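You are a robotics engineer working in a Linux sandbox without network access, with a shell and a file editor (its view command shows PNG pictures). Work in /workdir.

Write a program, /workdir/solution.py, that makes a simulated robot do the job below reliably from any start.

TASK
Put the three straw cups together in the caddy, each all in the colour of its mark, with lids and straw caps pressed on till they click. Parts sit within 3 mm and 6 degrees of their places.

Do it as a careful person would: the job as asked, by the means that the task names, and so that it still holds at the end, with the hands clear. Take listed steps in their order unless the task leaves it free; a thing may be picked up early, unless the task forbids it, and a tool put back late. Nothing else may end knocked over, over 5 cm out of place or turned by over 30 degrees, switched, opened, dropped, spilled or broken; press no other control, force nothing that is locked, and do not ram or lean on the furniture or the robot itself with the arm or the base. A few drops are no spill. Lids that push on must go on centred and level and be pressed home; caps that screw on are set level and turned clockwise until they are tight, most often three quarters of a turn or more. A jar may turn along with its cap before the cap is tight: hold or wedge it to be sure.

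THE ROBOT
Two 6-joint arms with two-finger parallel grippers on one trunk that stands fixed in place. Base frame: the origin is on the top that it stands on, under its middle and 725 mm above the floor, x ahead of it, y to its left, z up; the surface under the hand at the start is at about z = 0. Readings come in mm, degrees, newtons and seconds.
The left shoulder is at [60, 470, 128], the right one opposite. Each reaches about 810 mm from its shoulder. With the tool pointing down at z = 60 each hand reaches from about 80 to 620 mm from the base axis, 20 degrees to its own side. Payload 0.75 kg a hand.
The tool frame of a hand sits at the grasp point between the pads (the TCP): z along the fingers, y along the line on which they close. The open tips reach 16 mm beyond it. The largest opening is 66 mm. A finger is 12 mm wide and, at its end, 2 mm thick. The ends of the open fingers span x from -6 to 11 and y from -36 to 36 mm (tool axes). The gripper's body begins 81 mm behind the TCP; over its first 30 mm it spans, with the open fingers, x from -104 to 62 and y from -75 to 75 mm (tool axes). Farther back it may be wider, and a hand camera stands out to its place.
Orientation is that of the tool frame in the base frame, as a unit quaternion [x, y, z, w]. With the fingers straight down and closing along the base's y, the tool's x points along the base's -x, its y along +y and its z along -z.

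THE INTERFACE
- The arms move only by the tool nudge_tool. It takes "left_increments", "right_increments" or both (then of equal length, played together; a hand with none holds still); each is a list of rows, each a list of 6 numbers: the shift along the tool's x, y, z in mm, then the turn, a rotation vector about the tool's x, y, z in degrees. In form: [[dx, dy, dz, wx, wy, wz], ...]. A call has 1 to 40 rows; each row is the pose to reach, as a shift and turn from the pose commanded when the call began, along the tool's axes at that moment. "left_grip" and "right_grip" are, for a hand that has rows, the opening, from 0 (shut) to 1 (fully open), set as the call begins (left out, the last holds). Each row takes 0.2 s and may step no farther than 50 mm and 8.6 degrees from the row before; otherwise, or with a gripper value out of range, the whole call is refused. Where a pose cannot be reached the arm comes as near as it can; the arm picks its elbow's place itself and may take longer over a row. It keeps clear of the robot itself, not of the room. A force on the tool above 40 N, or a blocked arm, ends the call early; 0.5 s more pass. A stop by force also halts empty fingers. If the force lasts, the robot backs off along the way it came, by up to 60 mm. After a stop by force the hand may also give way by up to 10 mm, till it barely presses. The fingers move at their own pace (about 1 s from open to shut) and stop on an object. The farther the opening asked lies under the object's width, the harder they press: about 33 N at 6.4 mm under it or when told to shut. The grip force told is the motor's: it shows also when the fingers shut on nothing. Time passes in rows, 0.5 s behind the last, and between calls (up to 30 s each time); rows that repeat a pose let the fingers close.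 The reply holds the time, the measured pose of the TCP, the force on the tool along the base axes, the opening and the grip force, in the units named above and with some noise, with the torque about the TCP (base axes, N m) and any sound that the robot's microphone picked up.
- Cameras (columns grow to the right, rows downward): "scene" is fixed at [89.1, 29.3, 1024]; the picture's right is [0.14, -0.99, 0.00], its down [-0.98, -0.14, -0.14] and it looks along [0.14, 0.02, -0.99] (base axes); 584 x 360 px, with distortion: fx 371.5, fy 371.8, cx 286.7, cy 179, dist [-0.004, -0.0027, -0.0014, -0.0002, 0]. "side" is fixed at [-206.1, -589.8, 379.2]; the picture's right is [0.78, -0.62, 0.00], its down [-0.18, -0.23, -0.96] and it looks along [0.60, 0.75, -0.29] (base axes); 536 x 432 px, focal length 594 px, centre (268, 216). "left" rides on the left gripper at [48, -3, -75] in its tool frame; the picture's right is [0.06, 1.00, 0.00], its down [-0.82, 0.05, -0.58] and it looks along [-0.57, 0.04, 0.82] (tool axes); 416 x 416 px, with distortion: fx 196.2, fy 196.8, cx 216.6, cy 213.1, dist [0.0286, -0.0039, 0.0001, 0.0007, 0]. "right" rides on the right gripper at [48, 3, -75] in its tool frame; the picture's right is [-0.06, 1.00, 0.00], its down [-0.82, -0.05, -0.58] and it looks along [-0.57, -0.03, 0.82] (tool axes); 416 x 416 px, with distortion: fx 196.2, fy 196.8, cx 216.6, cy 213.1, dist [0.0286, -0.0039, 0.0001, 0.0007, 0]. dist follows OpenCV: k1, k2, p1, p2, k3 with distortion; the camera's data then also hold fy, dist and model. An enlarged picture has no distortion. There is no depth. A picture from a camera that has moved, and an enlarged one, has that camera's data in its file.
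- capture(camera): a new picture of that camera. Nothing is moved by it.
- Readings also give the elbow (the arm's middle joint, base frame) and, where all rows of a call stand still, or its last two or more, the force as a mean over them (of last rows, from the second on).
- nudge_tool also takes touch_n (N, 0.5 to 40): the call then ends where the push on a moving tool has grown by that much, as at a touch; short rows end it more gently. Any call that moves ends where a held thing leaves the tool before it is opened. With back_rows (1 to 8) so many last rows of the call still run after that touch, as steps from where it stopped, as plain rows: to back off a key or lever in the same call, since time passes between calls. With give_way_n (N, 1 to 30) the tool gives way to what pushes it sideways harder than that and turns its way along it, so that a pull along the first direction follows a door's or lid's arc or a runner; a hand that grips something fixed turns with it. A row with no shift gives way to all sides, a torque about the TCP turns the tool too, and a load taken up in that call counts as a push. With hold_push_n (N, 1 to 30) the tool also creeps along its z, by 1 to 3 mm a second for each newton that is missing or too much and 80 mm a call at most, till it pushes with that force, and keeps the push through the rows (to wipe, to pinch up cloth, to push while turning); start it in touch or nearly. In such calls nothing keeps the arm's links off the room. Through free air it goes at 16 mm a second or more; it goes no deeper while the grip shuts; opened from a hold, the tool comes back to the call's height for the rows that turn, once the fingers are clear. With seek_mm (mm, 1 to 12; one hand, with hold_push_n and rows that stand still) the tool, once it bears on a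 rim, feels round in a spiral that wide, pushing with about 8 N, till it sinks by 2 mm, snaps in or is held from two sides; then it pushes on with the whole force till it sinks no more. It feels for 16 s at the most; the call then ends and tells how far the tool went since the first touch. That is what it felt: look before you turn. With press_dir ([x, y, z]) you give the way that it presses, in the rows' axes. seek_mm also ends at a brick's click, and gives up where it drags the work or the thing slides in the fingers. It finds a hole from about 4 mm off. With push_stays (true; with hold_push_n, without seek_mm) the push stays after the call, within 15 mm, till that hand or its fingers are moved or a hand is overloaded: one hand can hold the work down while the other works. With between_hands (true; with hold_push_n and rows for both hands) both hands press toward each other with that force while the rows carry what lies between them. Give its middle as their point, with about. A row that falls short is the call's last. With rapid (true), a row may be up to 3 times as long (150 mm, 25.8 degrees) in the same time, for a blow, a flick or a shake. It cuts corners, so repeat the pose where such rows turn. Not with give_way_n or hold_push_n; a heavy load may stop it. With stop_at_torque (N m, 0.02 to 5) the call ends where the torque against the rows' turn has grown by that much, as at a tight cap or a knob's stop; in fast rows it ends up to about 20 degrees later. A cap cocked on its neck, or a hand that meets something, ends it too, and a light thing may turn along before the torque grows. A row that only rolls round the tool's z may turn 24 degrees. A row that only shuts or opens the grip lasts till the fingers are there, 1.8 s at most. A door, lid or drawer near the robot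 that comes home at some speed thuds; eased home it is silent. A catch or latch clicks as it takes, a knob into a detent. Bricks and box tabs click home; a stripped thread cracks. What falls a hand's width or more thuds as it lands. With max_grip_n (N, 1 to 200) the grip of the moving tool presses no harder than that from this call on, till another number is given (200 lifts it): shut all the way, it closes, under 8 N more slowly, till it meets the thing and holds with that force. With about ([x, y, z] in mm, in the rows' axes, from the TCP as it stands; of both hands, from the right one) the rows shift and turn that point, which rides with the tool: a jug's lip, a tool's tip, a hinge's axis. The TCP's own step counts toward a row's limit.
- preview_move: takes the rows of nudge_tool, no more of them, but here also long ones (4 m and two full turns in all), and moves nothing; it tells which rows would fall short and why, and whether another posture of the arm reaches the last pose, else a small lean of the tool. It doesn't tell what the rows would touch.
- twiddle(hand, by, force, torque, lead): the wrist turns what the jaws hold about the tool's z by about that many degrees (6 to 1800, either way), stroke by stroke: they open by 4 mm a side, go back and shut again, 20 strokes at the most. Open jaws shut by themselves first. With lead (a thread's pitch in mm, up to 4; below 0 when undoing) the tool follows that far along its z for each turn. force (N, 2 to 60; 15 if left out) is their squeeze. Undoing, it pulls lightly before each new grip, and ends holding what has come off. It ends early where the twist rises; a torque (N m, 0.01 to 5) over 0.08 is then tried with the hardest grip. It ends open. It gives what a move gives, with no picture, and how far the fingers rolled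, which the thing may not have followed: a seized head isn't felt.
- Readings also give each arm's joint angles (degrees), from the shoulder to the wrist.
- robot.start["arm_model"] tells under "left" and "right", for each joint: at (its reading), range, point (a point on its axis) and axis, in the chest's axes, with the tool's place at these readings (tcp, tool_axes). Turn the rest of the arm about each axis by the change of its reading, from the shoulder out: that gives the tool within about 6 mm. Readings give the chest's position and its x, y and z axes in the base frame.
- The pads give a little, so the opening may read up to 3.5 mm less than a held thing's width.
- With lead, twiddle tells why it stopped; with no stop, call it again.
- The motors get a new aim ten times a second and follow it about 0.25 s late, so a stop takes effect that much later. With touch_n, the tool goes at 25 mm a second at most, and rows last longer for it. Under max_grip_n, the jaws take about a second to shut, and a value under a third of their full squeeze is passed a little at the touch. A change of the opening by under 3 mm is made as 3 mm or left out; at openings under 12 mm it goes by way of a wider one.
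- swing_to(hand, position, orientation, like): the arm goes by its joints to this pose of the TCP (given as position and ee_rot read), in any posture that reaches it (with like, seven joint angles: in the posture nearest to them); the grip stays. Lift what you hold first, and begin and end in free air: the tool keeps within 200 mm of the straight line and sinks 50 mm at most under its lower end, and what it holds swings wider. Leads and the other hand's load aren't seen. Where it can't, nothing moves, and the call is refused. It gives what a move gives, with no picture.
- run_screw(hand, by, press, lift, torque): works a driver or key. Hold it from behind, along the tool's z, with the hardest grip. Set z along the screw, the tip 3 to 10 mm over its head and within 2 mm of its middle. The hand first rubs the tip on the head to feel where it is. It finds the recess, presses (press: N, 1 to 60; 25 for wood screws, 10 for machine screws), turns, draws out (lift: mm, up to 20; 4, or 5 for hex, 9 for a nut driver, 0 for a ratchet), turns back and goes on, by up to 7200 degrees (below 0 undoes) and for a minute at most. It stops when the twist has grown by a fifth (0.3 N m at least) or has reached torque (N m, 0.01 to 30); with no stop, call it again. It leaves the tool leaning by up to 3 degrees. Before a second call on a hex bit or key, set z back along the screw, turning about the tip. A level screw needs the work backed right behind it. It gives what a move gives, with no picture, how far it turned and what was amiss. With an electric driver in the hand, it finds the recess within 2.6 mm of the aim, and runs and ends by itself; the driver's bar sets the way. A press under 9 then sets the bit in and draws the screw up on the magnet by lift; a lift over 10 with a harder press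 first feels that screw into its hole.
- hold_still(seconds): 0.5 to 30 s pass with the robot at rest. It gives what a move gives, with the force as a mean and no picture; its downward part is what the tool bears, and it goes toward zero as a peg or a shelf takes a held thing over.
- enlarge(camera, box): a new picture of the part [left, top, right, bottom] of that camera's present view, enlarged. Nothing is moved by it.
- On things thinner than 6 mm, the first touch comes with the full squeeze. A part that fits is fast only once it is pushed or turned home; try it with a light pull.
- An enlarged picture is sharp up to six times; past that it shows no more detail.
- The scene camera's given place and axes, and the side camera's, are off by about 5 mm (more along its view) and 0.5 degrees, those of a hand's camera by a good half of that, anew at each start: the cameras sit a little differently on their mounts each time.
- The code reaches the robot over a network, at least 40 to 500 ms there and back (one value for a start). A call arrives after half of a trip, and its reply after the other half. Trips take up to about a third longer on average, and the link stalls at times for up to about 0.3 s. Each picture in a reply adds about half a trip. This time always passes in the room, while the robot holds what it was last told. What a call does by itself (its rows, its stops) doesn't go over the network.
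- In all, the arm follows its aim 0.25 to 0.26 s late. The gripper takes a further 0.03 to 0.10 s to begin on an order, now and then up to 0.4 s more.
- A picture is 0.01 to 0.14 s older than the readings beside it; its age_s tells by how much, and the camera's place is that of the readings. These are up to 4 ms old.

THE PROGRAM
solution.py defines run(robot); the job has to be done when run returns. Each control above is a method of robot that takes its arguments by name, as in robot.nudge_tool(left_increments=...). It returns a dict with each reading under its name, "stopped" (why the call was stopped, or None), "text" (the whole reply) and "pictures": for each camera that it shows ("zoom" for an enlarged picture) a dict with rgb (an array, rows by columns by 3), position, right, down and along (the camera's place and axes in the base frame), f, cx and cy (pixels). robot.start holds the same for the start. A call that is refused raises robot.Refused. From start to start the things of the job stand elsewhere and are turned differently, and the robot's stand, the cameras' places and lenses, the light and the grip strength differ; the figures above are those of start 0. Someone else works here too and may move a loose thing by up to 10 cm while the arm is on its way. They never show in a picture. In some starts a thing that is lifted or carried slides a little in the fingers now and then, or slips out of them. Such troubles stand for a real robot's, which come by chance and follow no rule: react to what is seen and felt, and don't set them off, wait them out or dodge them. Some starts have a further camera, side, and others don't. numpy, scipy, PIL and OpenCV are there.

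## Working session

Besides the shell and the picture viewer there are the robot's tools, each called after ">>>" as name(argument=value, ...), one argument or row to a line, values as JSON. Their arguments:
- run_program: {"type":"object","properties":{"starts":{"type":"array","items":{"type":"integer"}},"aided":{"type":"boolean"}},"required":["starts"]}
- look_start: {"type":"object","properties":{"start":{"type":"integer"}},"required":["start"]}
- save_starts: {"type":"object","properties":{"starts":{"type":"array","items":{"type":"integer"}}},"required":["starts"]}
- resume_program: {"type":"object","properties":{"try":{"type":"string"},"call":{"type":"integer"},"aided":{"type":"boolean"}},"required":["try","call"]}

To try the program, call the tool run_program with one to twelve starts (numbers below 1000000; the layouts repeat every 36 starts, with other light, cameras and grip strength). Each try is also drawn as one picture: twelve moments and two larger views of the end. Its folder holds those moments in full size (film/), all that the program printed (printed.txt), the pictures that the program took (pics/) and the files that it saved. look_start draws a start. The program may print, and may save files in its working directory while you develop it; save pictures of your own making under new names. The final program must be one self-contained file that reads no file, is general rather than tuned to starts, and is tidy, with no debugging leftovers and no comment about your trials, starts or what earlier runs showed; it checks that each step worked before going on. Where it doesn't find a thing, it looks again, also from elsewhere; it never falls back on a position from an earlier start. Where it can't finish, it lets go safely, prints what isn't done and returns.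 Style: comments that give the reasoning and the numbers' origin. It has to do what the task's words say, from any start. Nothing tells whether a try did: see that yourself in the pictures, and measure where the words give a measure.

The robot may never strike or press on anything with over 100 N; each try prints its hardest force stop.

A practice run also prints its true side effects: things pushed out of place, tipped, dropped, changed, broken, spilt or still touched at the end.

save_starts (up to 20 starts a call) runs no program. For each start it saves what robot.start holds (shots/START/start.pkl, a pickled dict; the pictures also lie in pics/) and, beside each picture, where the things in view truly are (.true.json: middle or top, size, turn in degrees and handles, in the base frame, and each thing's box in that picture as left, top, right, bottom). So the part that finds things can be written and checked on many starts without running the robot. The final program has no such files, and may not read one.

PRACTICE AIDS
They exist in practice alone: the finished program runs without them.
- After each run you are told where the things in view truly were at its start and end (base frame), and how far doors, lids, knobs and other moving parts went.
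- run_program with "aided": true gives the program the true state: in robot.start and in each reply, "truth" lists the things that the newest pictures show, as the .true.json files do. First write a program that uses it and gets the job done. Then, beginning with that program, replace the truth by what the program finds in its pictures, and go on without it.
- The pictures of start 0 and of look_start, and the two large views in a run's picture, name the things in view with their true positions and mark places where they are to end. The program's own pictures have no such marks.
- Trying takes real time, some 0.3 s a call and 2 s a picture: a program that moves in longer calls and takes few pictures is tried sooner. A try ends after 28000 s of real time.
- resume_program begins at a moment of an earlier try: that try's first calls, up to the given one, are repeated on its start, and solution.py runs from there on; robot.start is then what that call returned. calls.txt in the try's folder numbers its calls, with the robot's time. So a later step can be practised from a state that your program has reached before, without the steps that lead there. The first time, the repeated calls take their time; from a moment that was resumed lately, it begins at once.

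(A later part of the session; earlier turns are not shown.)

```bash
cd /workdir && ls src dev runs && wc -l src/*.py && cat build.sh && cat src/a_*.py src/b_*.py
```

```text
dev:
005_start3_ba.pkl
005_start3_init.pkl
005_start6_ba.pkl
005_start6_init.pkl
base.py
cstat.py
dbg.py
e1.py
e2.py
e3.py
e4.py
e5.py
e6.py
e7.py
lay.png
layouts.pkl
lib.py
m.png
m2.png
mont.py
o1.txt
o2.txt
off.py
ov.py
ov0.png
ov1.png
ov2.png
shapes0.py
src_ctx2
t1.py
t10.py
t11.py
t12.py
t13.py
t14.py
t15.py
t16.py
t17.py
t18.py
t19.py
t2.py
t20.py
t21.py
t22.py
t23.py
t24.py
t3.py
t4.py
t5.py
t6.py
t7.py
t8.py
t9.py
truth.py

runs:
003_start6
004_start6
005_start3
005_start6
006_start0
007_start9
008_start9
009_start9
010_start9
011_start9
012_start9

src:
a_geom.py
b_shapes.py
b_things.py
c_view.py
d_chain.py
e_arm.py
f_world.py
g_plan.py
h_survey.py
i_planner.py
j_hands.py
k_job.py
    81 src/a_geom.py
    96 src/b_shapes.py
    48 src/b_things.py
   191 src/c_view.py
    68 src/d_chain.py
   213 src/e_arm.py
   428 src/f_world.py
   169 src/g_plan.py
   186 src/h_survey.py
   124 src/i_planner.py
   317 src/j_hands.py
   208 src/k_job.py
  2129 total
#!/bin/sh
cd /workdir; cat src/*.py "$@" > solution.py; python3 -m py_compile solution.py
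import collections
import contextlib
import itertools

import cv2
import numpy as np
from scipy.spatial import ConvexHull, cKDTree
from scipy.spatial.transform import Rotation

COLOURS = ("green", "purple", "yellow")
SIDES = ("left", "right")
UP = np.array([0.0, 0.0, 1.0])
DEG = np.pi / 180


# ---------------------------------------------------------------- poses
# A pose is a 4 x 4 matrix in the base frame; lengths are mm, angles radians.

def unit(v):
    v = np.asarray(v, float)
    return v / np.maximum(np.linalg.norm(v, axis=-1, keepdims=True), 1e-12)


def rot(vector):
    return cv2.Rodrigues(np.array(vector, float))[0]


def rotvec(R):
    return Rotation.from_matrix(R).as_rotvec()


def pose(p=(0, 0, 0), R=None):
    T = np.eye(4)
    T[:3, 3] = p
    if R is not None:
        T[:3, :3] = R
    return T


def inv(T):
    return pose(-T[:3, :3].T @ T[:3, 3], T[:3, :3].T)


def apply(T, X):
    return np.asarray(X, float) @ T[:3, :3].T + T[:3, 3]


def moved(T, step):
    """T shifted by step[:3] and turned about its own origin by step[3:] (base axes)."""
    return pose(T[:3, 3] + step[:3], rot(step[3:]) @ T[:3, :3])


def shifted(T, by):
    return pose(T[:3, 3] + by, T[:3, :3])


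def gap(T, goal):
    """The step that moves T to goal."""
    return np.r_[goal[:3, 3] - T[:3, 3], rotvec(goal[:3, :3] @ T[:3, :3].T)]


def turn_between(a, b):
    """The least rotation (as a vector) that lays direction a on direction b."""
    c = np.cross(a, b)
    if np.linalg.norm(c) < 1e-9 and np.dot(a, b) < 0:
        return np.pi * unit(np.cross(a, [0.36, 0.48, 0.8]))
    return unit(c) * np.arctan2(np.linalg.norm(c), np.dot(a, b))


def along(p, axis):
    """Pose of a round part at p whose own z lies along axis."""
    return pose(p, rot(turn_between(UP, unit(axis))))


def heading(angle):
    return np.array([np.cos(angle), np.sin(angle), 0.0])


def tool_axes(yaw, pitch=0.0, lean=0.0):
    """Fingers down with the camera looking toward yaw; pitch raises them that way, lean to the side."""
    return rot(UP * yaw) @ np.diag([-1.0, 1.0, -1.0]) @ rot([0, -pitch, 0]) @ rot([lean, 0, 0])


# ---------------------------------------------------------------- shapes

class Solid:
    """A union of convex pieces, for lines of sight and clearances."""

    def __init__(self, clouds):
        self.clouds = [np.asarray(c, float) for c in clouds]
        self.planes = [np.unique(ConvexHull(c).equations.round(5), axis=0) for c in self.clouds]
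        self.corners = np.vstack(self.clouds)
        self.middle = (self.corners.min(0) + self.corners.max(0)) / 2
        self.radius = np.linalg.norm(self.corners - self.middle, axis=1).max()

    def distance(self, X):
        """Distance of points from the surface, below 0 inside (a lower bound beside corners)."""
        return np.min([(X @ p[:, :3].T + p[:, 3]).max(-1) for p in self.planes], axis=0)

    def hit(self, eye, rays, margin=0.0):
        """The multiple of each ray at which it enters the shape grown by margin, or infinity."""
        first = np.full(len(rays), np.inf)
        near = np.linalg.norm(np.cross(unit(rays), self.middle - eye), axis=1) < self.radius + 2 * margin
        for p in self.planes if near.any() else ():
            slope = rays[near] @ p[:, :3].T
            t = -(p[:, :3] @ eye + p[:, 3] - margin) / np.where(np.abs(slope) < 1e-9, 1e-9, slope)
            enter = np.where(slope <= -1e-9, t, 0).max(1)
            leave = np.where(slope > -1e-9, t, np.inf).min(1)
            first[near] = np.where(enter < leave, np.minimum(first[near], enter), first[near])
        return first


def ring(r, z, n=24, centre=(0, 0)):
    a = np.arange(n) * 2 * np.pi / n
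    return np.c_[centre[0] + r * np.cos(a), centre[1] + r * np.sin(a), np.full(n, float(z))]


def box(xs, ys, zs):
    return np.array(list(itertools.product(xs, ys, zs)), float)


def line(a, b, outward, n):
    """Edge samples from a to b: points, their direction and a direction that leads outward."""
    a, b = np.array(a, float), np.array(b, float)
    X = a + (np.arange(n)[:, None] + 1.0) / (n + 1) * (b - a)
    return X, np.tile(unit(b - a), (n, 1)), np.tile(np.array(outward, float), (n, 1))


def circle(r, z, n, centre=(0, 0)):
    out = ring(1, 0, n)
    return ring(r, z, n, centre), np.cross(UP, out), out


def joined(samples):
    return tuple(np.vstack(part) for part in zip(*samples))


def rectangle(xs, ys, z, spacing):
    nx, ny = (int(abs(v[1] - v[0]) / spacing) for v in (xs, ys))
    return joined([line((xs[0], y, z), (xs[1], y, z), (0, s, 0), nx) for y, s in zip(ys, (-1, 1))]
                  + [line((x, ys[0], z), (x, ys[1], z), (s, 0, 0), ny) for x, s in zip(xs, (-1, 1))])


class Round(Solid):
    """A turned part, from convex profiles of (radius, height); bores are (radius, height, facing)."""

    def __init__(self, profiles, bores, core):
        super().__init__([np.vstack([ring(r, z) for r, z in p]) for p in profiles])
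        self.profiles, self.bores = profiles, bores
        self.core = np.vstack([ring(r, z, 6 if r else 1) for r, z in core])      # points well inside the outline
        self.length = max(z for p in profiles for _, z in p)

    def edges(self, eye, colour):
        """The outline as seen from eye (in the part's axes), and the dark mouth of a bore."""
        samples, out = [], ring(1, 0, 48)
        reach, bearing = np.hypot(eye[0], eye[1]) + 1e-9, np.arctan2(eye[1], eye[0])
        for profile in self.profiles:
            faces = [(np.tile(-UP, (48, 1)), np.full(48, eye[2] < profile[0][1]))]
            for (r0, z0), (r1, z1) in zip(profile, profile[1:]):
                slope = (r1 - r0) / (z1 - z0)
                limit = (r0 + slope * (eye[2] - z0)) / reach
                faces.append((unit(out - slope * UP), out @ eye > limit * reach))
                if abs(limit) < 1:
                    for a in (bearing + np.arccos(limit), bearing - np.arccos(limit)):
                        h = heading(a)
                        n = int(np.clip(np.hypot(z1 - z0, r1 - r0) / self.radius * 14, 1, 26))
                        samples.append(line(h * r0 + UP * z0, h * r1 + UP * z1, h - slope * UP, n))
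            faces.append((np.tile(UP, (48, 1)), np.full(48, eye[2] > profile[-1][1])))
            for (r, z), (n0, seen0), (n1, seen1) in zip(profile, faces, faces[1:]):
                keep = (seen0 != seen1) & (np.arange(48) % (1 if r > 0.25 * self.radius else 3) == 0)
                X, tangent, _ = circle(r, z, 48)
                samples.append((X[keep], tangent[keep], (n0 + n1)[keep]))
        found = [(colour, True, joined(samples))]
        for r, z, facing in self.bores:
            if facing * (eye[2] - z) > 0.9 * reach:      # else the chamfer hides it
                found.append(("dark", False, circle(r, z, 20)))
        return found


# Sizes of the parts, measured in enlarged pictures. A round part's z leads from its foot to its top.
BEAKER = Round([[(25.5, 0), (26.1, 2), (29.25, 87.8)]], [], [(20, 30), (22, 55), (24, 80)])
LID = Round([[(23.7, 0), (25.1, 2.5), (25.1, 7)], [(29.8, 7), (29.8, 10.4), (29.2, 11)], [(9.2, 11), (9.2, 21)]],
            [(4.45, 18.6, 1)], [(16, 10), (24, 10)])
STRAW = Round([[(3, 0), (4, 1), (4, 139), (3, 140)], [(4.1, 125), (7, 128), (7, 130)]], [],
              [(0, z) for z in range(8, 130, 10)])
CAP = Round([[(8.5, 0), (8.5, 15.2), (6.4, 19), (2.8, 20.2)]], [(4.3, 1.6, -1)], [(4, 8), (4, 14)])
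SHAPES = {"beaker": BEAKER, "lid": LID, "straw": STRAW, "cap": CAP}
HOLDER = Solid([box((-75, 75), (-25, 25), (0, 32))])
STRAW_IN_HOLDER, HOLDER_PITCH = 5.0, 50.0       # height of a straw's foot, distance between the holes
BEAKER_FLOOR = 4.0
WELL_PITCH, WELL_Y, WELL_FLOOR, CADDY_TOP, MARK_Y = 82.0, 6.0, 10.0, 32.0, -39.7
TOPS = {"caddy": CADDY_TOP, "holder": 32.0, "lid": 11.0}       # flat tops on which a part may land


class Caddy(Solid):
    """The white block: three wells along its x, each with a coloured mark at the -y edge."""

    def __init__(self, marks):
        super().__init__([box((-125, 125), (-49, 49), (0, CADDY_TOP))])
        self.marks = marks

    def edges(self, eye, colour):
        X, tangent, outward = rectangle((-125.2, 125.2), (-49.2, 49.2), CADDY_TOP, 6)
        plain = (X[:, 1] > -49) | (np.abs((X[:, 0] + WELL_PITCH / 2) % WELL_PITCH - WELL_PITCH / 2) > 23)
        found = [("white", False, (X[plain], tangent[plain], outward[plain]))]
        for x, mark in zip((-WELL_PITCH, 0, WELL_PITCH), self.marks):
            X, tangent, outward = rectangle((x - 19.9, x + 19.9), (-49, -30.4), CADDY_TOP, 4)
            inner = X[:, 1] > -48
            found.append((mark, False, (X[inner], tangent[inner], outward[inner])))
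            found.append(("grey", False, circle(27.3, CADDY_TOP - 2, 30, (x, WELL_Y))))
        return found


# The leaflets are A3 sheets that lean back on a prop; the origin is the middle of the front foot.
LEAFLET = Solid([np.vstack([box((0, 193), (-210, 210), (0,)), box((134,), (-210, 210), (265,))])])
CLUTTER = 38.0      # height of the food on a slate
MAST = Solid([np.vstack([ring(50, 0), ring(50, 50), ring(35, 100)]), np.vstack([ring(28, 100), ring(28, 700)])])
PLINTH = Solid([np.vstack([ring(110, 0), ring(110, 20), ring(70, 80), ring(55, 160)])])

# The hand in tool axes, from the given spans and from pictures of it. A finger's y starts at its pad.
FINGERS = {s: Solid([np.vstack([box((-6.5, 6.5), (0, 2.5 * s), (16,)), box((-25, 34), (0, 31 * s), (-40, -55)),
                                box((-20, 20), (0, 31 * s), (-78,))])]) for s in (1, -1)}
PALM = Solid([box((-27, 27), (-76, 76), (-108, -75)), box((27, 63), (-12, 12), (-95, -64)),
              box((-32, 32), (-32, 32), (-228, -108)), box((-114, -32), (-26, 26), (-150, -97))])
LINK = Solid([np.vstack([ring(45, -20, 8), ring(45, 300, 8)])])
```

```bash
cd /workdir && cat src/e_*.py
```

```text
# ---------------------------------------------------------------- arms

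# Measured by sweeping the joints: they yield by SOFT (rad per N m) and stick within +-PLAY of their aim.
SOFT = np.array([0.1, 0.18, 0.055, 0.55, 0.2, 0.5]) * DEG
GIVE = np.array([0.14, 0.17, 0.07, 0.85, 0.45, 1.0]) * DEG      # the same under a push on the fingers
PLAY = np.array([0.13, 0.60, 0.36, 0.15, 0.21, 0.13]) * DEG
PLAY_PER_LOAD = np.array([0, 0.05, 0, 0, 0, 0]) * DEG
LEARNED_MOST = np.array([0.25, 0.7, 0.5, 0.25, 0.3, 0.2]) * DEG
# What the readings may be off by: joint zeros, the seat of the arm, the seat of its camera.
ARM_DOUBT = np.r_[np.array([2, 1.5, 1.5, 4, 2, 2]) * DEG, [2.5] * 3, [0.6 * DEG] * 3, [3.5] * 3, [0.4 * DEG] * 3]
FULL_OPENING = 66.0


class Trouble(Exception):
    """A step did not work; the message says what was seen or felt."""


class Arm:
    """Moves one hand to true poses, allowing for calibration, sag and sticking joints."""

    def __init__(self, station, side):
        self.station, self.side = station, side
        start = station.robot.start
        self.chain = Chain(start["arm_model"][side], np.round(start["chest position"]))
        self.shoulder = self.chain.points[1]
        self.errors = np.zeros(18)
        self.aim, self.anchored = None, False       # the joints' last command, and whether it is sure
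        self.way = np.zeros(6)                      # how each joint last turned
        self.learned = np.zeros((2, 6))             # corrections to both ends of the play
        self.held, self.in_hand = None, None
        self.read(start)

    def read(self, reply):
        """Joint angles come rounded to 0.1 degrees; the tool's place refines them."""
        q = np.array(reply[self.side + "_joint angles"])[JOINTS] * DEG
        T = pose(reply[self.side + "_position"], Rotation.from_quat(reply[self.side + "_ee_rot"]).as_matrix())
        noise = np.array([0.05] * 3 + [0.05 * DEG] * 3)
        A = np.vstack([np.eye(6) / (0.035 * DEG), self.chain.jacobian(q) / noise[:, None]])
        self.q = q + np.linalg.lstsq(A, np.r_[np.zeros(6), gap(self.chain.forward(q), T) / noise], rcond=None)[0]
        self.width = reply[self.side + "_gripper_width"]
        self.force = np.array(reply.get(self.side + "_mean force", reply[self.side + "_wrist_force"]))

    def seat(self):
        turn = rot(self.errors[9:12])
        return pose(self.errors[6:9] + self.shoulder - turn @ self.shoulder, turn)

    def pose_at(self, q):
        return self.seat() @ self.chain.forward(q + self.errors[:6])

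    @property
    def pose(self):
        return self.pose_at(self.q)

    def solve(self, T, margin=2):
        q = self.chain.inverse(inv(self.seat()) @ T)
        if q is None or self.chain.margin(q - self.errors[:6]) < margin:
            return None
        return q - self.errors[:6]

    def camera(self, view):
        """True pose of this hand's camera in a view, and how it changes with each of the errors."""
        T, points, axes = self.chain.frames(view.q + self.errors[:6])
        T = (self.seat() @ T @ inv(self.chain.forward(view.q)) @ view.given
             @ pose(self.errors[12:15], rot(self.errors[15:])))
        A = np.zeros((6, 18))
        A[:3, :6], A[3:, :6] = np.cross(axes, T[:3, 3] - points).T, axes.T
        A[:, 6:12] = carried_to(pose(self.shoulder), T)
        A[:3, 12:15] = A[3:, 15:] = T[:3, :3]
        return T, A

    def bodies(self, q=None, width=None):
        """Fingers, palm, forearm and upper arm, each with its pose."""
        T, points, _ = self.chain.frames((self.q if q is None else q) + self.errors[:6])
        T, points = self.seat() @ T, apply(self.seat(), points)
        half = (self.width if width is None else width) / 2
        return ([(FINGERS[s], T @ pose([0, s * half, 0])) for s in (1, -1)] + [(PALM, T)]
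                + [(LINK, along(points[a], points[b] - points[a])) for a, b in ((2, 4), (1, 2))])

    def sag_and_play(self, q):
        T, points, axes = self.chain.frames(q)
        load = np.zeros(6)
        for kg, at, last in ((0.8, (points[1] + points[2]) / 2, 2), (0.75, 0.4 * points[2] + 0.6 * points[4], 3),
                             (0.9, points[4] + 80 * T[:3, 2], 5)):
            load[:last] += (axes * np.cross(at - points, UP)).sum(1)[:last] * kg * 9.81e-3
        return SOFT * load, PLAY + PLAY_PER_LOAD * np.abs(load)

    def band(self, q):
        """The least and the most by which an aim can lead its joint without moving it."""
        sag, play = self.sag_and_play(q)
        return np.array([sag - play, sag + play]) + self.learned

    def anchor(self):
        """Rows count from the last command, which no reading tells; swing_to sets one outright."""
        self.aim, self.anchored = self.q + self.sag_and_play(self.q)[0], True
        T = self.chain.forward(self.aim)
        try:
            self.station.call("swing_to", hand=self.side, position=T[:3, 3].tolist(),
                              orientation=Rotation.from_matrix(T[:3, :3]).as_quat().tolist(),
                              like=np.insert(self.aim / DEG, 2, 0).tolist())
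        except self.station.robot.Refused:
            self.anchored = False

    def rows_between(self, a, b, speed=49.0):
        """How many rows the way between two postures takes at so many mm a row."""
        step = gap(self.chain.forward(a), self.chain.forward(b))
        return max(np.linalg.norm(step[:3]) / speed, np.linalg.norm(step[3:]) / (8.3 * DEG),
                   np.abs(b - a).max() / (16 * DEG))

    def send(self, aims, **options):
        """Plays joint aims as rows, with more between those that are too far apart for one."""
        spaced = []
        for a, b in zip([self.aim] + aims, aims):
            n = int(self.rows_between(a, b)) + 1
            spaced += [a + (b - a) * (k + 1) / n for k in range(n)]
        for first in range(0, len(spaced), 40):
            part, back = spaced[first:first + 40], inv(self.chain.forward(self.aim))
            steps = [back @ self.chain.forward(aim) for aim in part]
            rows = [np.r_[D[:3, 3], rotvec(D[:3, :3]) / DEG].tolist() for D in steps]
            reply = self.station.call("nudge_tool", **{self.side + "_increments": rows}, **options)
            self.aim = part[-1]
            if reply["stopped"]:
                self.aim, self.anchored = self.q, False     # a stop sets the command to where the hand is
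                break
        return reply["stopped"]

    def follow(self, path, speed=42.0, rest=2, **options):
        """Goes through joint places at speed mm a row, each aim leading its joint by the play.

        The motors' aims tremble by about 0.1 degrees, which would ratchet a joint on while its aim
        rests at an end of the play, so the aims return to the middle. Returns the last leading ones.
        """
        places = np.array([self.q] + list(path))
        rows = np.cumsum([0] + [1e-6 + 1.1 * self.rows_between(a, b, 1.1 * speed) for a, b in zip(places, places[1:])])
        at = np.linspace(0, rows[-1], int(rows[-1]) + 2)
        if len(at) > 3:     # eases out
            at = np.r_[at[:-1], at[-1] - 0.3 * at[1], at[-1]]
        places = np.array([np.interp(at, rows, column) for column in places.T]).T
        aims, way = [], np.zeros(6)
        for here, q in zip(places, places[1:]):
            low, high = self.band(q)
            way = np.where(np.abs(q - here) > 0.01 * DEG, np.sign(q - here), way)
            lead = (high + low) / 2 + way * (high - low) / 2
            aims += [q + lead] if aims or len(at) < 3 else [here + lead, q + lead]
        self.way = np.where(way != 0, way, self.way)
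        stopped = self.send(aims + aims[-1:] * rest + [q + (high + low) / 2] * bool(rest), **options)
        if stopped:
            raise Trouble(f"the {self.side} arm was stopped: {stopped}")
        return aims[-1]

    def straight(self, start, goal, spacing):
        """Joint places along a straight line between two poses, or None if it leaves the reach."""
        step = gap(start, goal)
        n = int(max(np.linalg.norm(step[:3]) / spacing, np.linalg.norm(step[3:]) / (5 * DEG))) + 1
        path = [self.solve(moved(start, step * (k + 1) / n), 0.5) for k in range(n)]
        if any(q is None for q in path) or np.abs(np.diff(path + path[-1:], axis=0)).max() > 40 * DEG:
            return None
        return path

    def glide(self, goal, spacing=12.0, **options):
        path = self.straight(self.pose, goal, spacing)
        if path is None:
            raise Trouble(f"the {self.side} arm cannot reach along a line")
        return self.follow(path, **options)

    def miss(self, goal, point):
        """How far a point of the tool, and the tool's axes, are from where goal has them."""
        return gap(self.pose @ pose(point), goal @ pose(point))

    def correct(self, goal, point=(0, 0, 0), speed=6.0):
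        """One short step to goal; what a joint falls short by goes into the ends of its play.
        Shoulder and elbow have much play, so a slight lean is preferred to turning them back."""
        J = carried_to(self.pose, self.pose @ pose(point)) @ self.chain.jacobian(self.q)
        weights = 1 / np.array([0.3] * 3 + [0.5 * DEG] * 3)
        miss = self.miss(goal, point) * weights
        best = None
        for still in ((), (1,), (2,), (1, 2)):
            used = np.array([j not in still for j in range(6)])
            A = J * weights[:, None] * used
            step = np.linalg.solve(A.T @ A + np.eye(6) / (3 * DEG) ** 2, A.T @ miss)
            cost = np.sum((A @ step - miss) ** 2) + (step * self.way < 0) @ [0, 8.0, 3.0, 0, 0, 0]
            if best is None or cost < best[0]:
                best = cost, step
        step, start = best[1] * (np.abs(best[1]) > 0.04 * DEG), self.q
        self.follow([start + step], speed)
        gain = np.where((self.q - start) * np.sign(step) > 0.08 * DEG, 0.5, 0.9)
        self.learned += np.array([step < 0, step > 0]) * gain * (start + step - self.q)
        self.learned = np.clip(self.learned, -LEARNED_MOST, LEARNED_MOST)
        DBG('        step', step / DEG, (self.q - start - step) / DEG)

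    def settle(self, goal, within, point=(0, 0, 0), height=1.0, tries=5):
        """Corrects till the point is within so many mm sideways and in height."""
        for attempt in range(tries + 1):
            miss = self.miss(goal, point)
            DBG('      settle', miss[:3], miss[3:] / DEG)
            if np.hypot(*miss[:2]) < within and abs(miss[2]) < height and np.linalg.norm(miss[3:]) < 1.5 * DEG:
                return True
            if attempt < tries:
                self.correct(goal, point)
        return False

    def push(self, q, point, newtons):
        """Aims beyond q by as much as each joint gives under a force straight down on the point.
        Aiming lower along a line instead would push sideways by half as much again."""
        T = self.chain.forward(q)
        torque = (carried_to(T, T @ pose(point)) @ self.chain.jacobian(q))[2] * -newtons / 1000
        sag, play = self.sag_and_play(q)
        aim = q + sag + GIVE * torque + play * np.tanh(torque / 0.3)
        return self.send([self.aim + (aim - self.aim) * min(k / 3, 1) for k in range(1, 5)])

    def grip(self, width, force=200):
        self.send([self.aim], **{self.side + "_grip": float(np.clip(width / FULL_OPENING, 0, 1))}, max_grip_n=force)
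```

```bash
cd /workdir && cat src/c_view.py src/d_chain.py
```

```text
# ---------------------------------------------------------------- pictures

def ramp(x, zero, one):
    return np.clip((x - zero) / (one - zero), 0, 1)


class View:
    """One picture with the pose of its camera (x right, y down, z along the view)."""

    def __init__(self, picture, camera, wood=None):
        self.camera = camera
        self.rgb = picture["rgb"].astype(np.float32) / 255
        self.size = np.array(self.rgb.shape[1::-1])
        self.f = np.array([picture["f"], picture.get("fy", picture["f"])])
        # The given centre counts from the picture's edge, array indices from the first pixel's middle.
        self.centre = np.array([picture["cx"], picture["cy"]]) - 0.5
        self.dist = np.array(picture.get("dist", np.zeros(5)), float)
        u, _, vt = np.linalg.svd(np.c_[picture["right"], picture["down"], picture["along"]])
        self.given = pose(picture["position"], u @ vt)
        self.T = self.given
        self.hsv = cv2.cvtColor(cv2.GaussianBlur(self.rgb, (0, 0), 0.8), cv2.COLOR_RGB2HSV)
        self.wood = wood or self.wood_tone()
        self.maps = {}

    def wood_tone(self):
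        """Hue and saturation of the table top: they give this camera's colour cast."""
        h, s, v = self.hsv.reshape(-1, 3).T
        wood = (h > 22) & (h < 44) & (s > 0.3) & (s < 0.6) & (v > 0.35) & (v < 0.97)
        return (np.median(h[wood]), np.median(s[wood])) if wood.mean() > 0.03 else (33.0, 0.42)

    def map(self, name):
        """How much each pixel looks like the named colour, from 0 to 1."""
        if name not in self.maps:
            h, s, v = cv2.split(self.hsv)
            if name == "green":
                m = ramp(h, 62, 88) * ramp(h, 175, 155) * ramp(s, 0.08, 0.2) * ramp(s * v, 0.02, 0.06)
            elif name == "purple":
                m = ramp(h, 238, 254) * ramp(h, 335, 305) * ramp(s, 0.08, 0.2) * ramp(s * v, 0.02, 0.06)
            elif name == "yellow":
                # Against wood, yellow is greener in the light and more saturated in the shade.
                score = (h - self.wood[0]) / 12 + (s - self.wood[1]) / 0.45
                m = (ramp(score, 0.55, 1.15) * ramp(h, 76, 66) * ramp(h, self.wood[0] - 3, self.wood[0] + 2)
                     * np.maximum(ramp(s, 0.25, 0.4), ramp(s, 0.06, 0.14) * ramp(v, 0.82, 0.92))
                     * ramp(s * v, 0.05, 0.1))
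                m *= 1 - cv2.dilate(self.map("green"), np.ones((5, 5)))      # green blurred into wood is yellow
            elif name == "wood":
                m = (ramp(np.abs(h - self.wood[0]), 14, 9) * ramp(s, self.wood[1] - 0.17, self.wood[1] - 0.1)
                     * ramp(v, 0.15, 0.25))
            elif name == "white":
                m = v * (1 - s)
            elif name == "grey":
                m = 1 - v
            else:
                m = -0.5 * np.log(v + 0.04)
            self.maps[name] = m.astype(np.float32)
        return self.maps[name]

    def pixels(self, C):
        """Pixels of points given in the camera's axes."""
        xy = C[..., :2] / np.maximum(C[..., 2:], 1e-3)
        if self.dist.any():
            k1, k2, p1, p2, k3 = self.dist
            x, y = xy[..., 0], xy[..., 1]
            r2 = np.minimum(x * x + y * y, 4.0)
            xy = xy * (1 + r2 * (k1 + r2 * (k2 + r2 * k3)))[..., None] + np.stack(
                [2 * p1 * x * y + p2 * (r2 + 2 * x * x), p1 * (r2 + 2 * y * y) + 2 * p2 * x * y], -1)
        return xy * self.f + self.centre

    def project(self, X):
        return self.pixels(apply(inv(self.T), X))

    def flat(self, uv):
        """Points at depth 1, in the camera's axes, that show at these pixels."""
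        uv = np.asarray(uv, float)
        C = np.concatenate([(uv - self.centre) / self.f, np.ones(uv.shape[:-1] + (1,))], -1)
        for _ in range(5 if self.dist.any() else 0):
            C[..., :2] += (uv - self.pixels(C)) / self.f
        return C

    def rays(self, uv):
        return self.flat(uv) @ self.T[:3, :3].T

    def on_level(self, uv, z):
        rays = self.rays(uv)
        return self.T[:3, 3] + rays * ((z - self.T[2, 3]) / np.minimum(rays[..., 2:], -1e-3))

    def depth(self, X):
        return (np.asarray(X) - self.T[:3, 3]) @ self.T[:3, 2]

    def inside(self, uv, margin=0):
        return np.all((uv >= margin) & (uv <= self.size - 1 - margin), axis=-1)

    def sample(self, image, uv):
        uv = uv.astype(np.float32)
        return cv2.remap(image, uv[..., 0], uv[..., 1], cv2.INTER_LINEAR, borderMode=cv2.BORDER_REPLICATE)

    def find_edges(self, name, uv, normal, reach):
        """Where, along each outward normal, the named colour ends: offsets in pixels and weights."""
        s = np.arange(-np.ceil(reach) - 4, np.ceil(reach) + 4.1, 0.5)
        points = uv[:, None] + s[None, :, None] * normal[:, None]
        total = np.cumsum(self.sample(self.map(name), points), axis=1)
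        fall = (2 * total[:, 4:-4] - total[:, :-8] - total[:, 8:]) / 4       # 2 px in against 2 px out
        fall, at = fall[:, 4:-4], s[8:-8] + 0.25
        best = np.argmax(fall * (1 - 0.5 * (at / (reach + 1)) ** 2), axis=1)
        rows = np.arange(len(uv))
        strength = fall[rows, best] * (1 if name in COLOURS else 4)
        # The colour maps are not linear, so the edge is placed half way between the colours beside it.
        near = np.arange(-3, 3.1, 0.5)
        offset = at[best]
        for _ in range(2):
            rgb = self.sample(self.rgb, uv[:, None] + (offset[:, None] + near)[..., None] * normal[:, None])
            change = rgb[:, 1:3].mean(1) - rgb[:, -3:-1].mean(1)
            slope = np.maximum(np.einsum("nsc,nc->ns", rgb[:, :-1] - rgb[:, 1:], change), 0) ** 2
            offset = offset + slope @ (near[:-1] + 0.25) / (slope.sum(1) + 1e-12)
        found = uv + offset[:, None] * normal
        good = (np.abs(offset - at[best]) < 2.5) & self.inside(found, 3)
        return offset, ramp(strength, 0.15, 0.5) * good


class Edges:
    """Points of a shape, each matched with the plane through the camera on which it was seen.

    reach is how far to look, in pixels; with 0 it tells what a picture would show, without one.
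    """

    def __init__(self, view, shape, T, colour, reach, blockers=()):
        self.view = view
        to_part = inv(T) @ view.T
        to_camera = inv(to_part)
        eye = to_part[:3, 3]
        kept, self.expected = [], 0
        for name, outline, (X, tangent, outward) in shape.edges(eye, colour):
            C = apply(to_camera, X)
            uv = view.pixels(C)
            ok = (C[:, 2] > 15) & view.inside(uv, 4)
            if not ok.any():
                continue
            X, C, uv = X[ok], C[ok], uv[ok]
            t = unit(view.pixels(apply(to_camera, X + 0.05 * tangent[ok])) - uv)
            normal = np.c_[t[:, 1], -t[:, 0]]
            out = view.pixels(apply(to_camera, X + 0.05 * outward[ok])) - uv
            normal *= np.where((normal * out).sum(1) < 0, -1, 1)[:, None]
            ok = np.ones(len(X), bool)
            beside = view.flat(uv + 2 * normal) * C[:, 2:]
            if outline:
                ok &= np.isinf(shape.hit(eye, beside @ to_part[:3, :3].T))
            for other, T_other, other_colour in blockers:
                M = inv(T_other) @ view.T
                for rays in (beside, view.flat(uv - 2 * normal) * C[:, 2:]):
                    ok &= other.hit(M[:3, 3], rays @ M[:3, :3].T) > (1e9 if other_colour == name else 0.995)
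            if not ok.any():
                continue
            self.expected += ok.sum()
            X, uv, normal, t = X[ok], uv[ok], normal[ok], t[ok]
            offset, weight = view.find_edges(name, uv, normal, reach) if reach else (0 * ok[ok], 1.0 * ok[ok])
            found = uv + offset[:, None] * normal
            at = view.flat(found)
            plane = np.cross(at, view.flat(found + t))
            plane /= (plane * view.flat(found + normal)).sum(1)[:, None]     # so that it reads in pixels
            kept.append((X[weight > 0], plane[weight > 0], weight[weight > 0]))
        empty = (np.zeros((0, 3)), np.zeros((0, 3)), np.zeros(0))
        self.X, self.plane, self.weight = (np.concatenate(part) for part in zip(empty, *kept))

    def residuals(self, T_camera, T):
        """Misfits in pixels, their gradients for a shift of the points, and the points."""
        X = apply(T, self.X)
        C = apply(inv(T_camera), X)
        r = (self.plane * C).sum(1) / C[:, 2]
        return r, (self.plane - r[:, None] * UP) / C[:, 2:] @ T_camera[:3, :3].T, X

    def normal_form(self, T_camera, T, scale):
        """Information and pull for a step of the part (see moved), with outliers weighted down."""
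        r, gradient, X = self.residuals(T_camera, T)
        J = np.c_[gradient, np.cross(X - T[:3, 3], gradient)]
        w = self.weight / (1 + (r / scale) ** 2) ** 2
        # Neighbouring samples err alike: an outline counts as 25 readings of 0.5 px at most.
        w = w / max(1, len(w) / 25) / max(0.5, scale / 2) ** 2
        return J.T @ (J * w[:, None]), -J.T @ (w * r)

    def support(self, T_camera, T, tolerance):
        """How many samples lie on an edge."""
        return self.weight[np.abs(self.residuals(T_camera, T)[0]) < tolerance].sum()


def carried_to(T_from, T_to):
    """The matrix that tells a step about one origin as a step about another."""
    A = np.eye(6)
    A[:3, 3:] = np.cross(np.eye(3), T_to[:3, 3] - T_from[:3, 3]).T
    return A


# ---------------------------------------------------------------- kinematics

JOINTS = [0, 1, 3, 4, 5, 6]     # the third of the seven readings is no joint


def wrapped(angle):
    return (angle + np.pi) % (2 * np.pi) - np.pi


class Chain:
    """An arm as its readings tell it: waist, shoulder, elbow and a wrist whose three axes meet."""

    def __init__(self, model, chest):
        self.limits = np.array(model["range"])[JOINTS] * DEG
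        self.points = np.array(model["point"])[JOINTS] + chest
        self.axes = unit(np.array(model["axis"])[JOINTS])
        u, _, vt = np.linalg.svd(np.array(model["tool_axes"]).T)
        self.tool = pose(np.array(model["tcp"]) + chest, u @ vt)
        # From here on the model holds at all joints 0, where forearm and tool are in line.
        self.tool, self.points, self.axes = self.frames(-np.array(model["at"])[JOINTS] * DEG)
        self.hand_length = np.linalg.norm(self.tool[:3, 3] - self.points[4])

    def frames(self, q):
        """The tool's pose, and a point on each joint's axis with its direction."""
        R, p = np.eye(3), np.zeros(3)
        points, axes = np.empty((6, 3)), np.empty((6, 3))
        for j in range(6):
            points[j], axes[j] = R @ self.points[j] + p, R @ self.axes[j]
            R = R @ rot(self.axes[j] * q[j])
            p = points[j] - R @ self.points[j]
        return pose(p, R) @ self.tool, points, axes

    def forward(self, q):
        return self.frames(q)[0]

    def jacobian(self, q):
        T, points, axes = self.frames(q)
        return np.vstack([np.cross(axes, T[:3, 3] - points).T, axes.T])

    def inverse(self, T):
        """Joint angles with the elbow up and the wrist bent forward, or None out of range."""
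        def angle(a, b, axis):
            a, b = a - axis * (a @ axis), b - axis * (b @ axis)
            return np.arctan2(np.cross(a, b) @ axis, a @ b)

        shoulder, elbow, wrist, axes = self.points[1], self.points[2], self.points[4], self.axes
        aim = T[:3, 3] - self.hand_length * T[:3, 2] - shoulder
        upper, fore = elbow - shoulder, wrist - elbow
        cosine = (aim @ aim - upper @ upper - fore @ fore) / 2 / np.linalg.norm(upper) / np.linalg.norm(fore)
        if abs(cosine) > 0.995:
            return None
        q = np.zeros(6)
        q[0] = angle(np.cross(axes[1], UP) * np.sign(axes[1, 1]), aim, axes[0])
        q[2] = np.sign(axes[2, 1]) * np.arccos(cosine) - angle(upper, fore, axes[2])
        R = rot(axes[0] * q[0])
        q[1] = angle(upper + rot(axes[2] * q[2]) @ fore, R.T @ aim, axes[1])
        R = (R @ rot(axes[1] * q[1]) @ rot(axes[2] * q[2])).T @ T[:3, :3] @ self.tool[:3, :3].T
        pointing = R @ self.tool[:3, 2]
        q[4] = np.arccos(np.clip(pointing @ self.tool[:3, 2], -1, 1))
        q[3] = angle(rot(axes[4] * q[4]) @ self.tool[:3, 2], pointing, axes[3])
        q[5] = rotvec((rot(axes[3] * q[3]) @ rot(axes[4] * q[4])).T @ R) @ axes[5]
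        return q

    def margin(self, q):
        """Degrees to the nearest end of a joint, or to the straight wrist."""
        return min((q - self.limits[:, 0]).min(), (self.limits[:, 1] - q).min(), q[4] - 10 * DEG) / DEG
```

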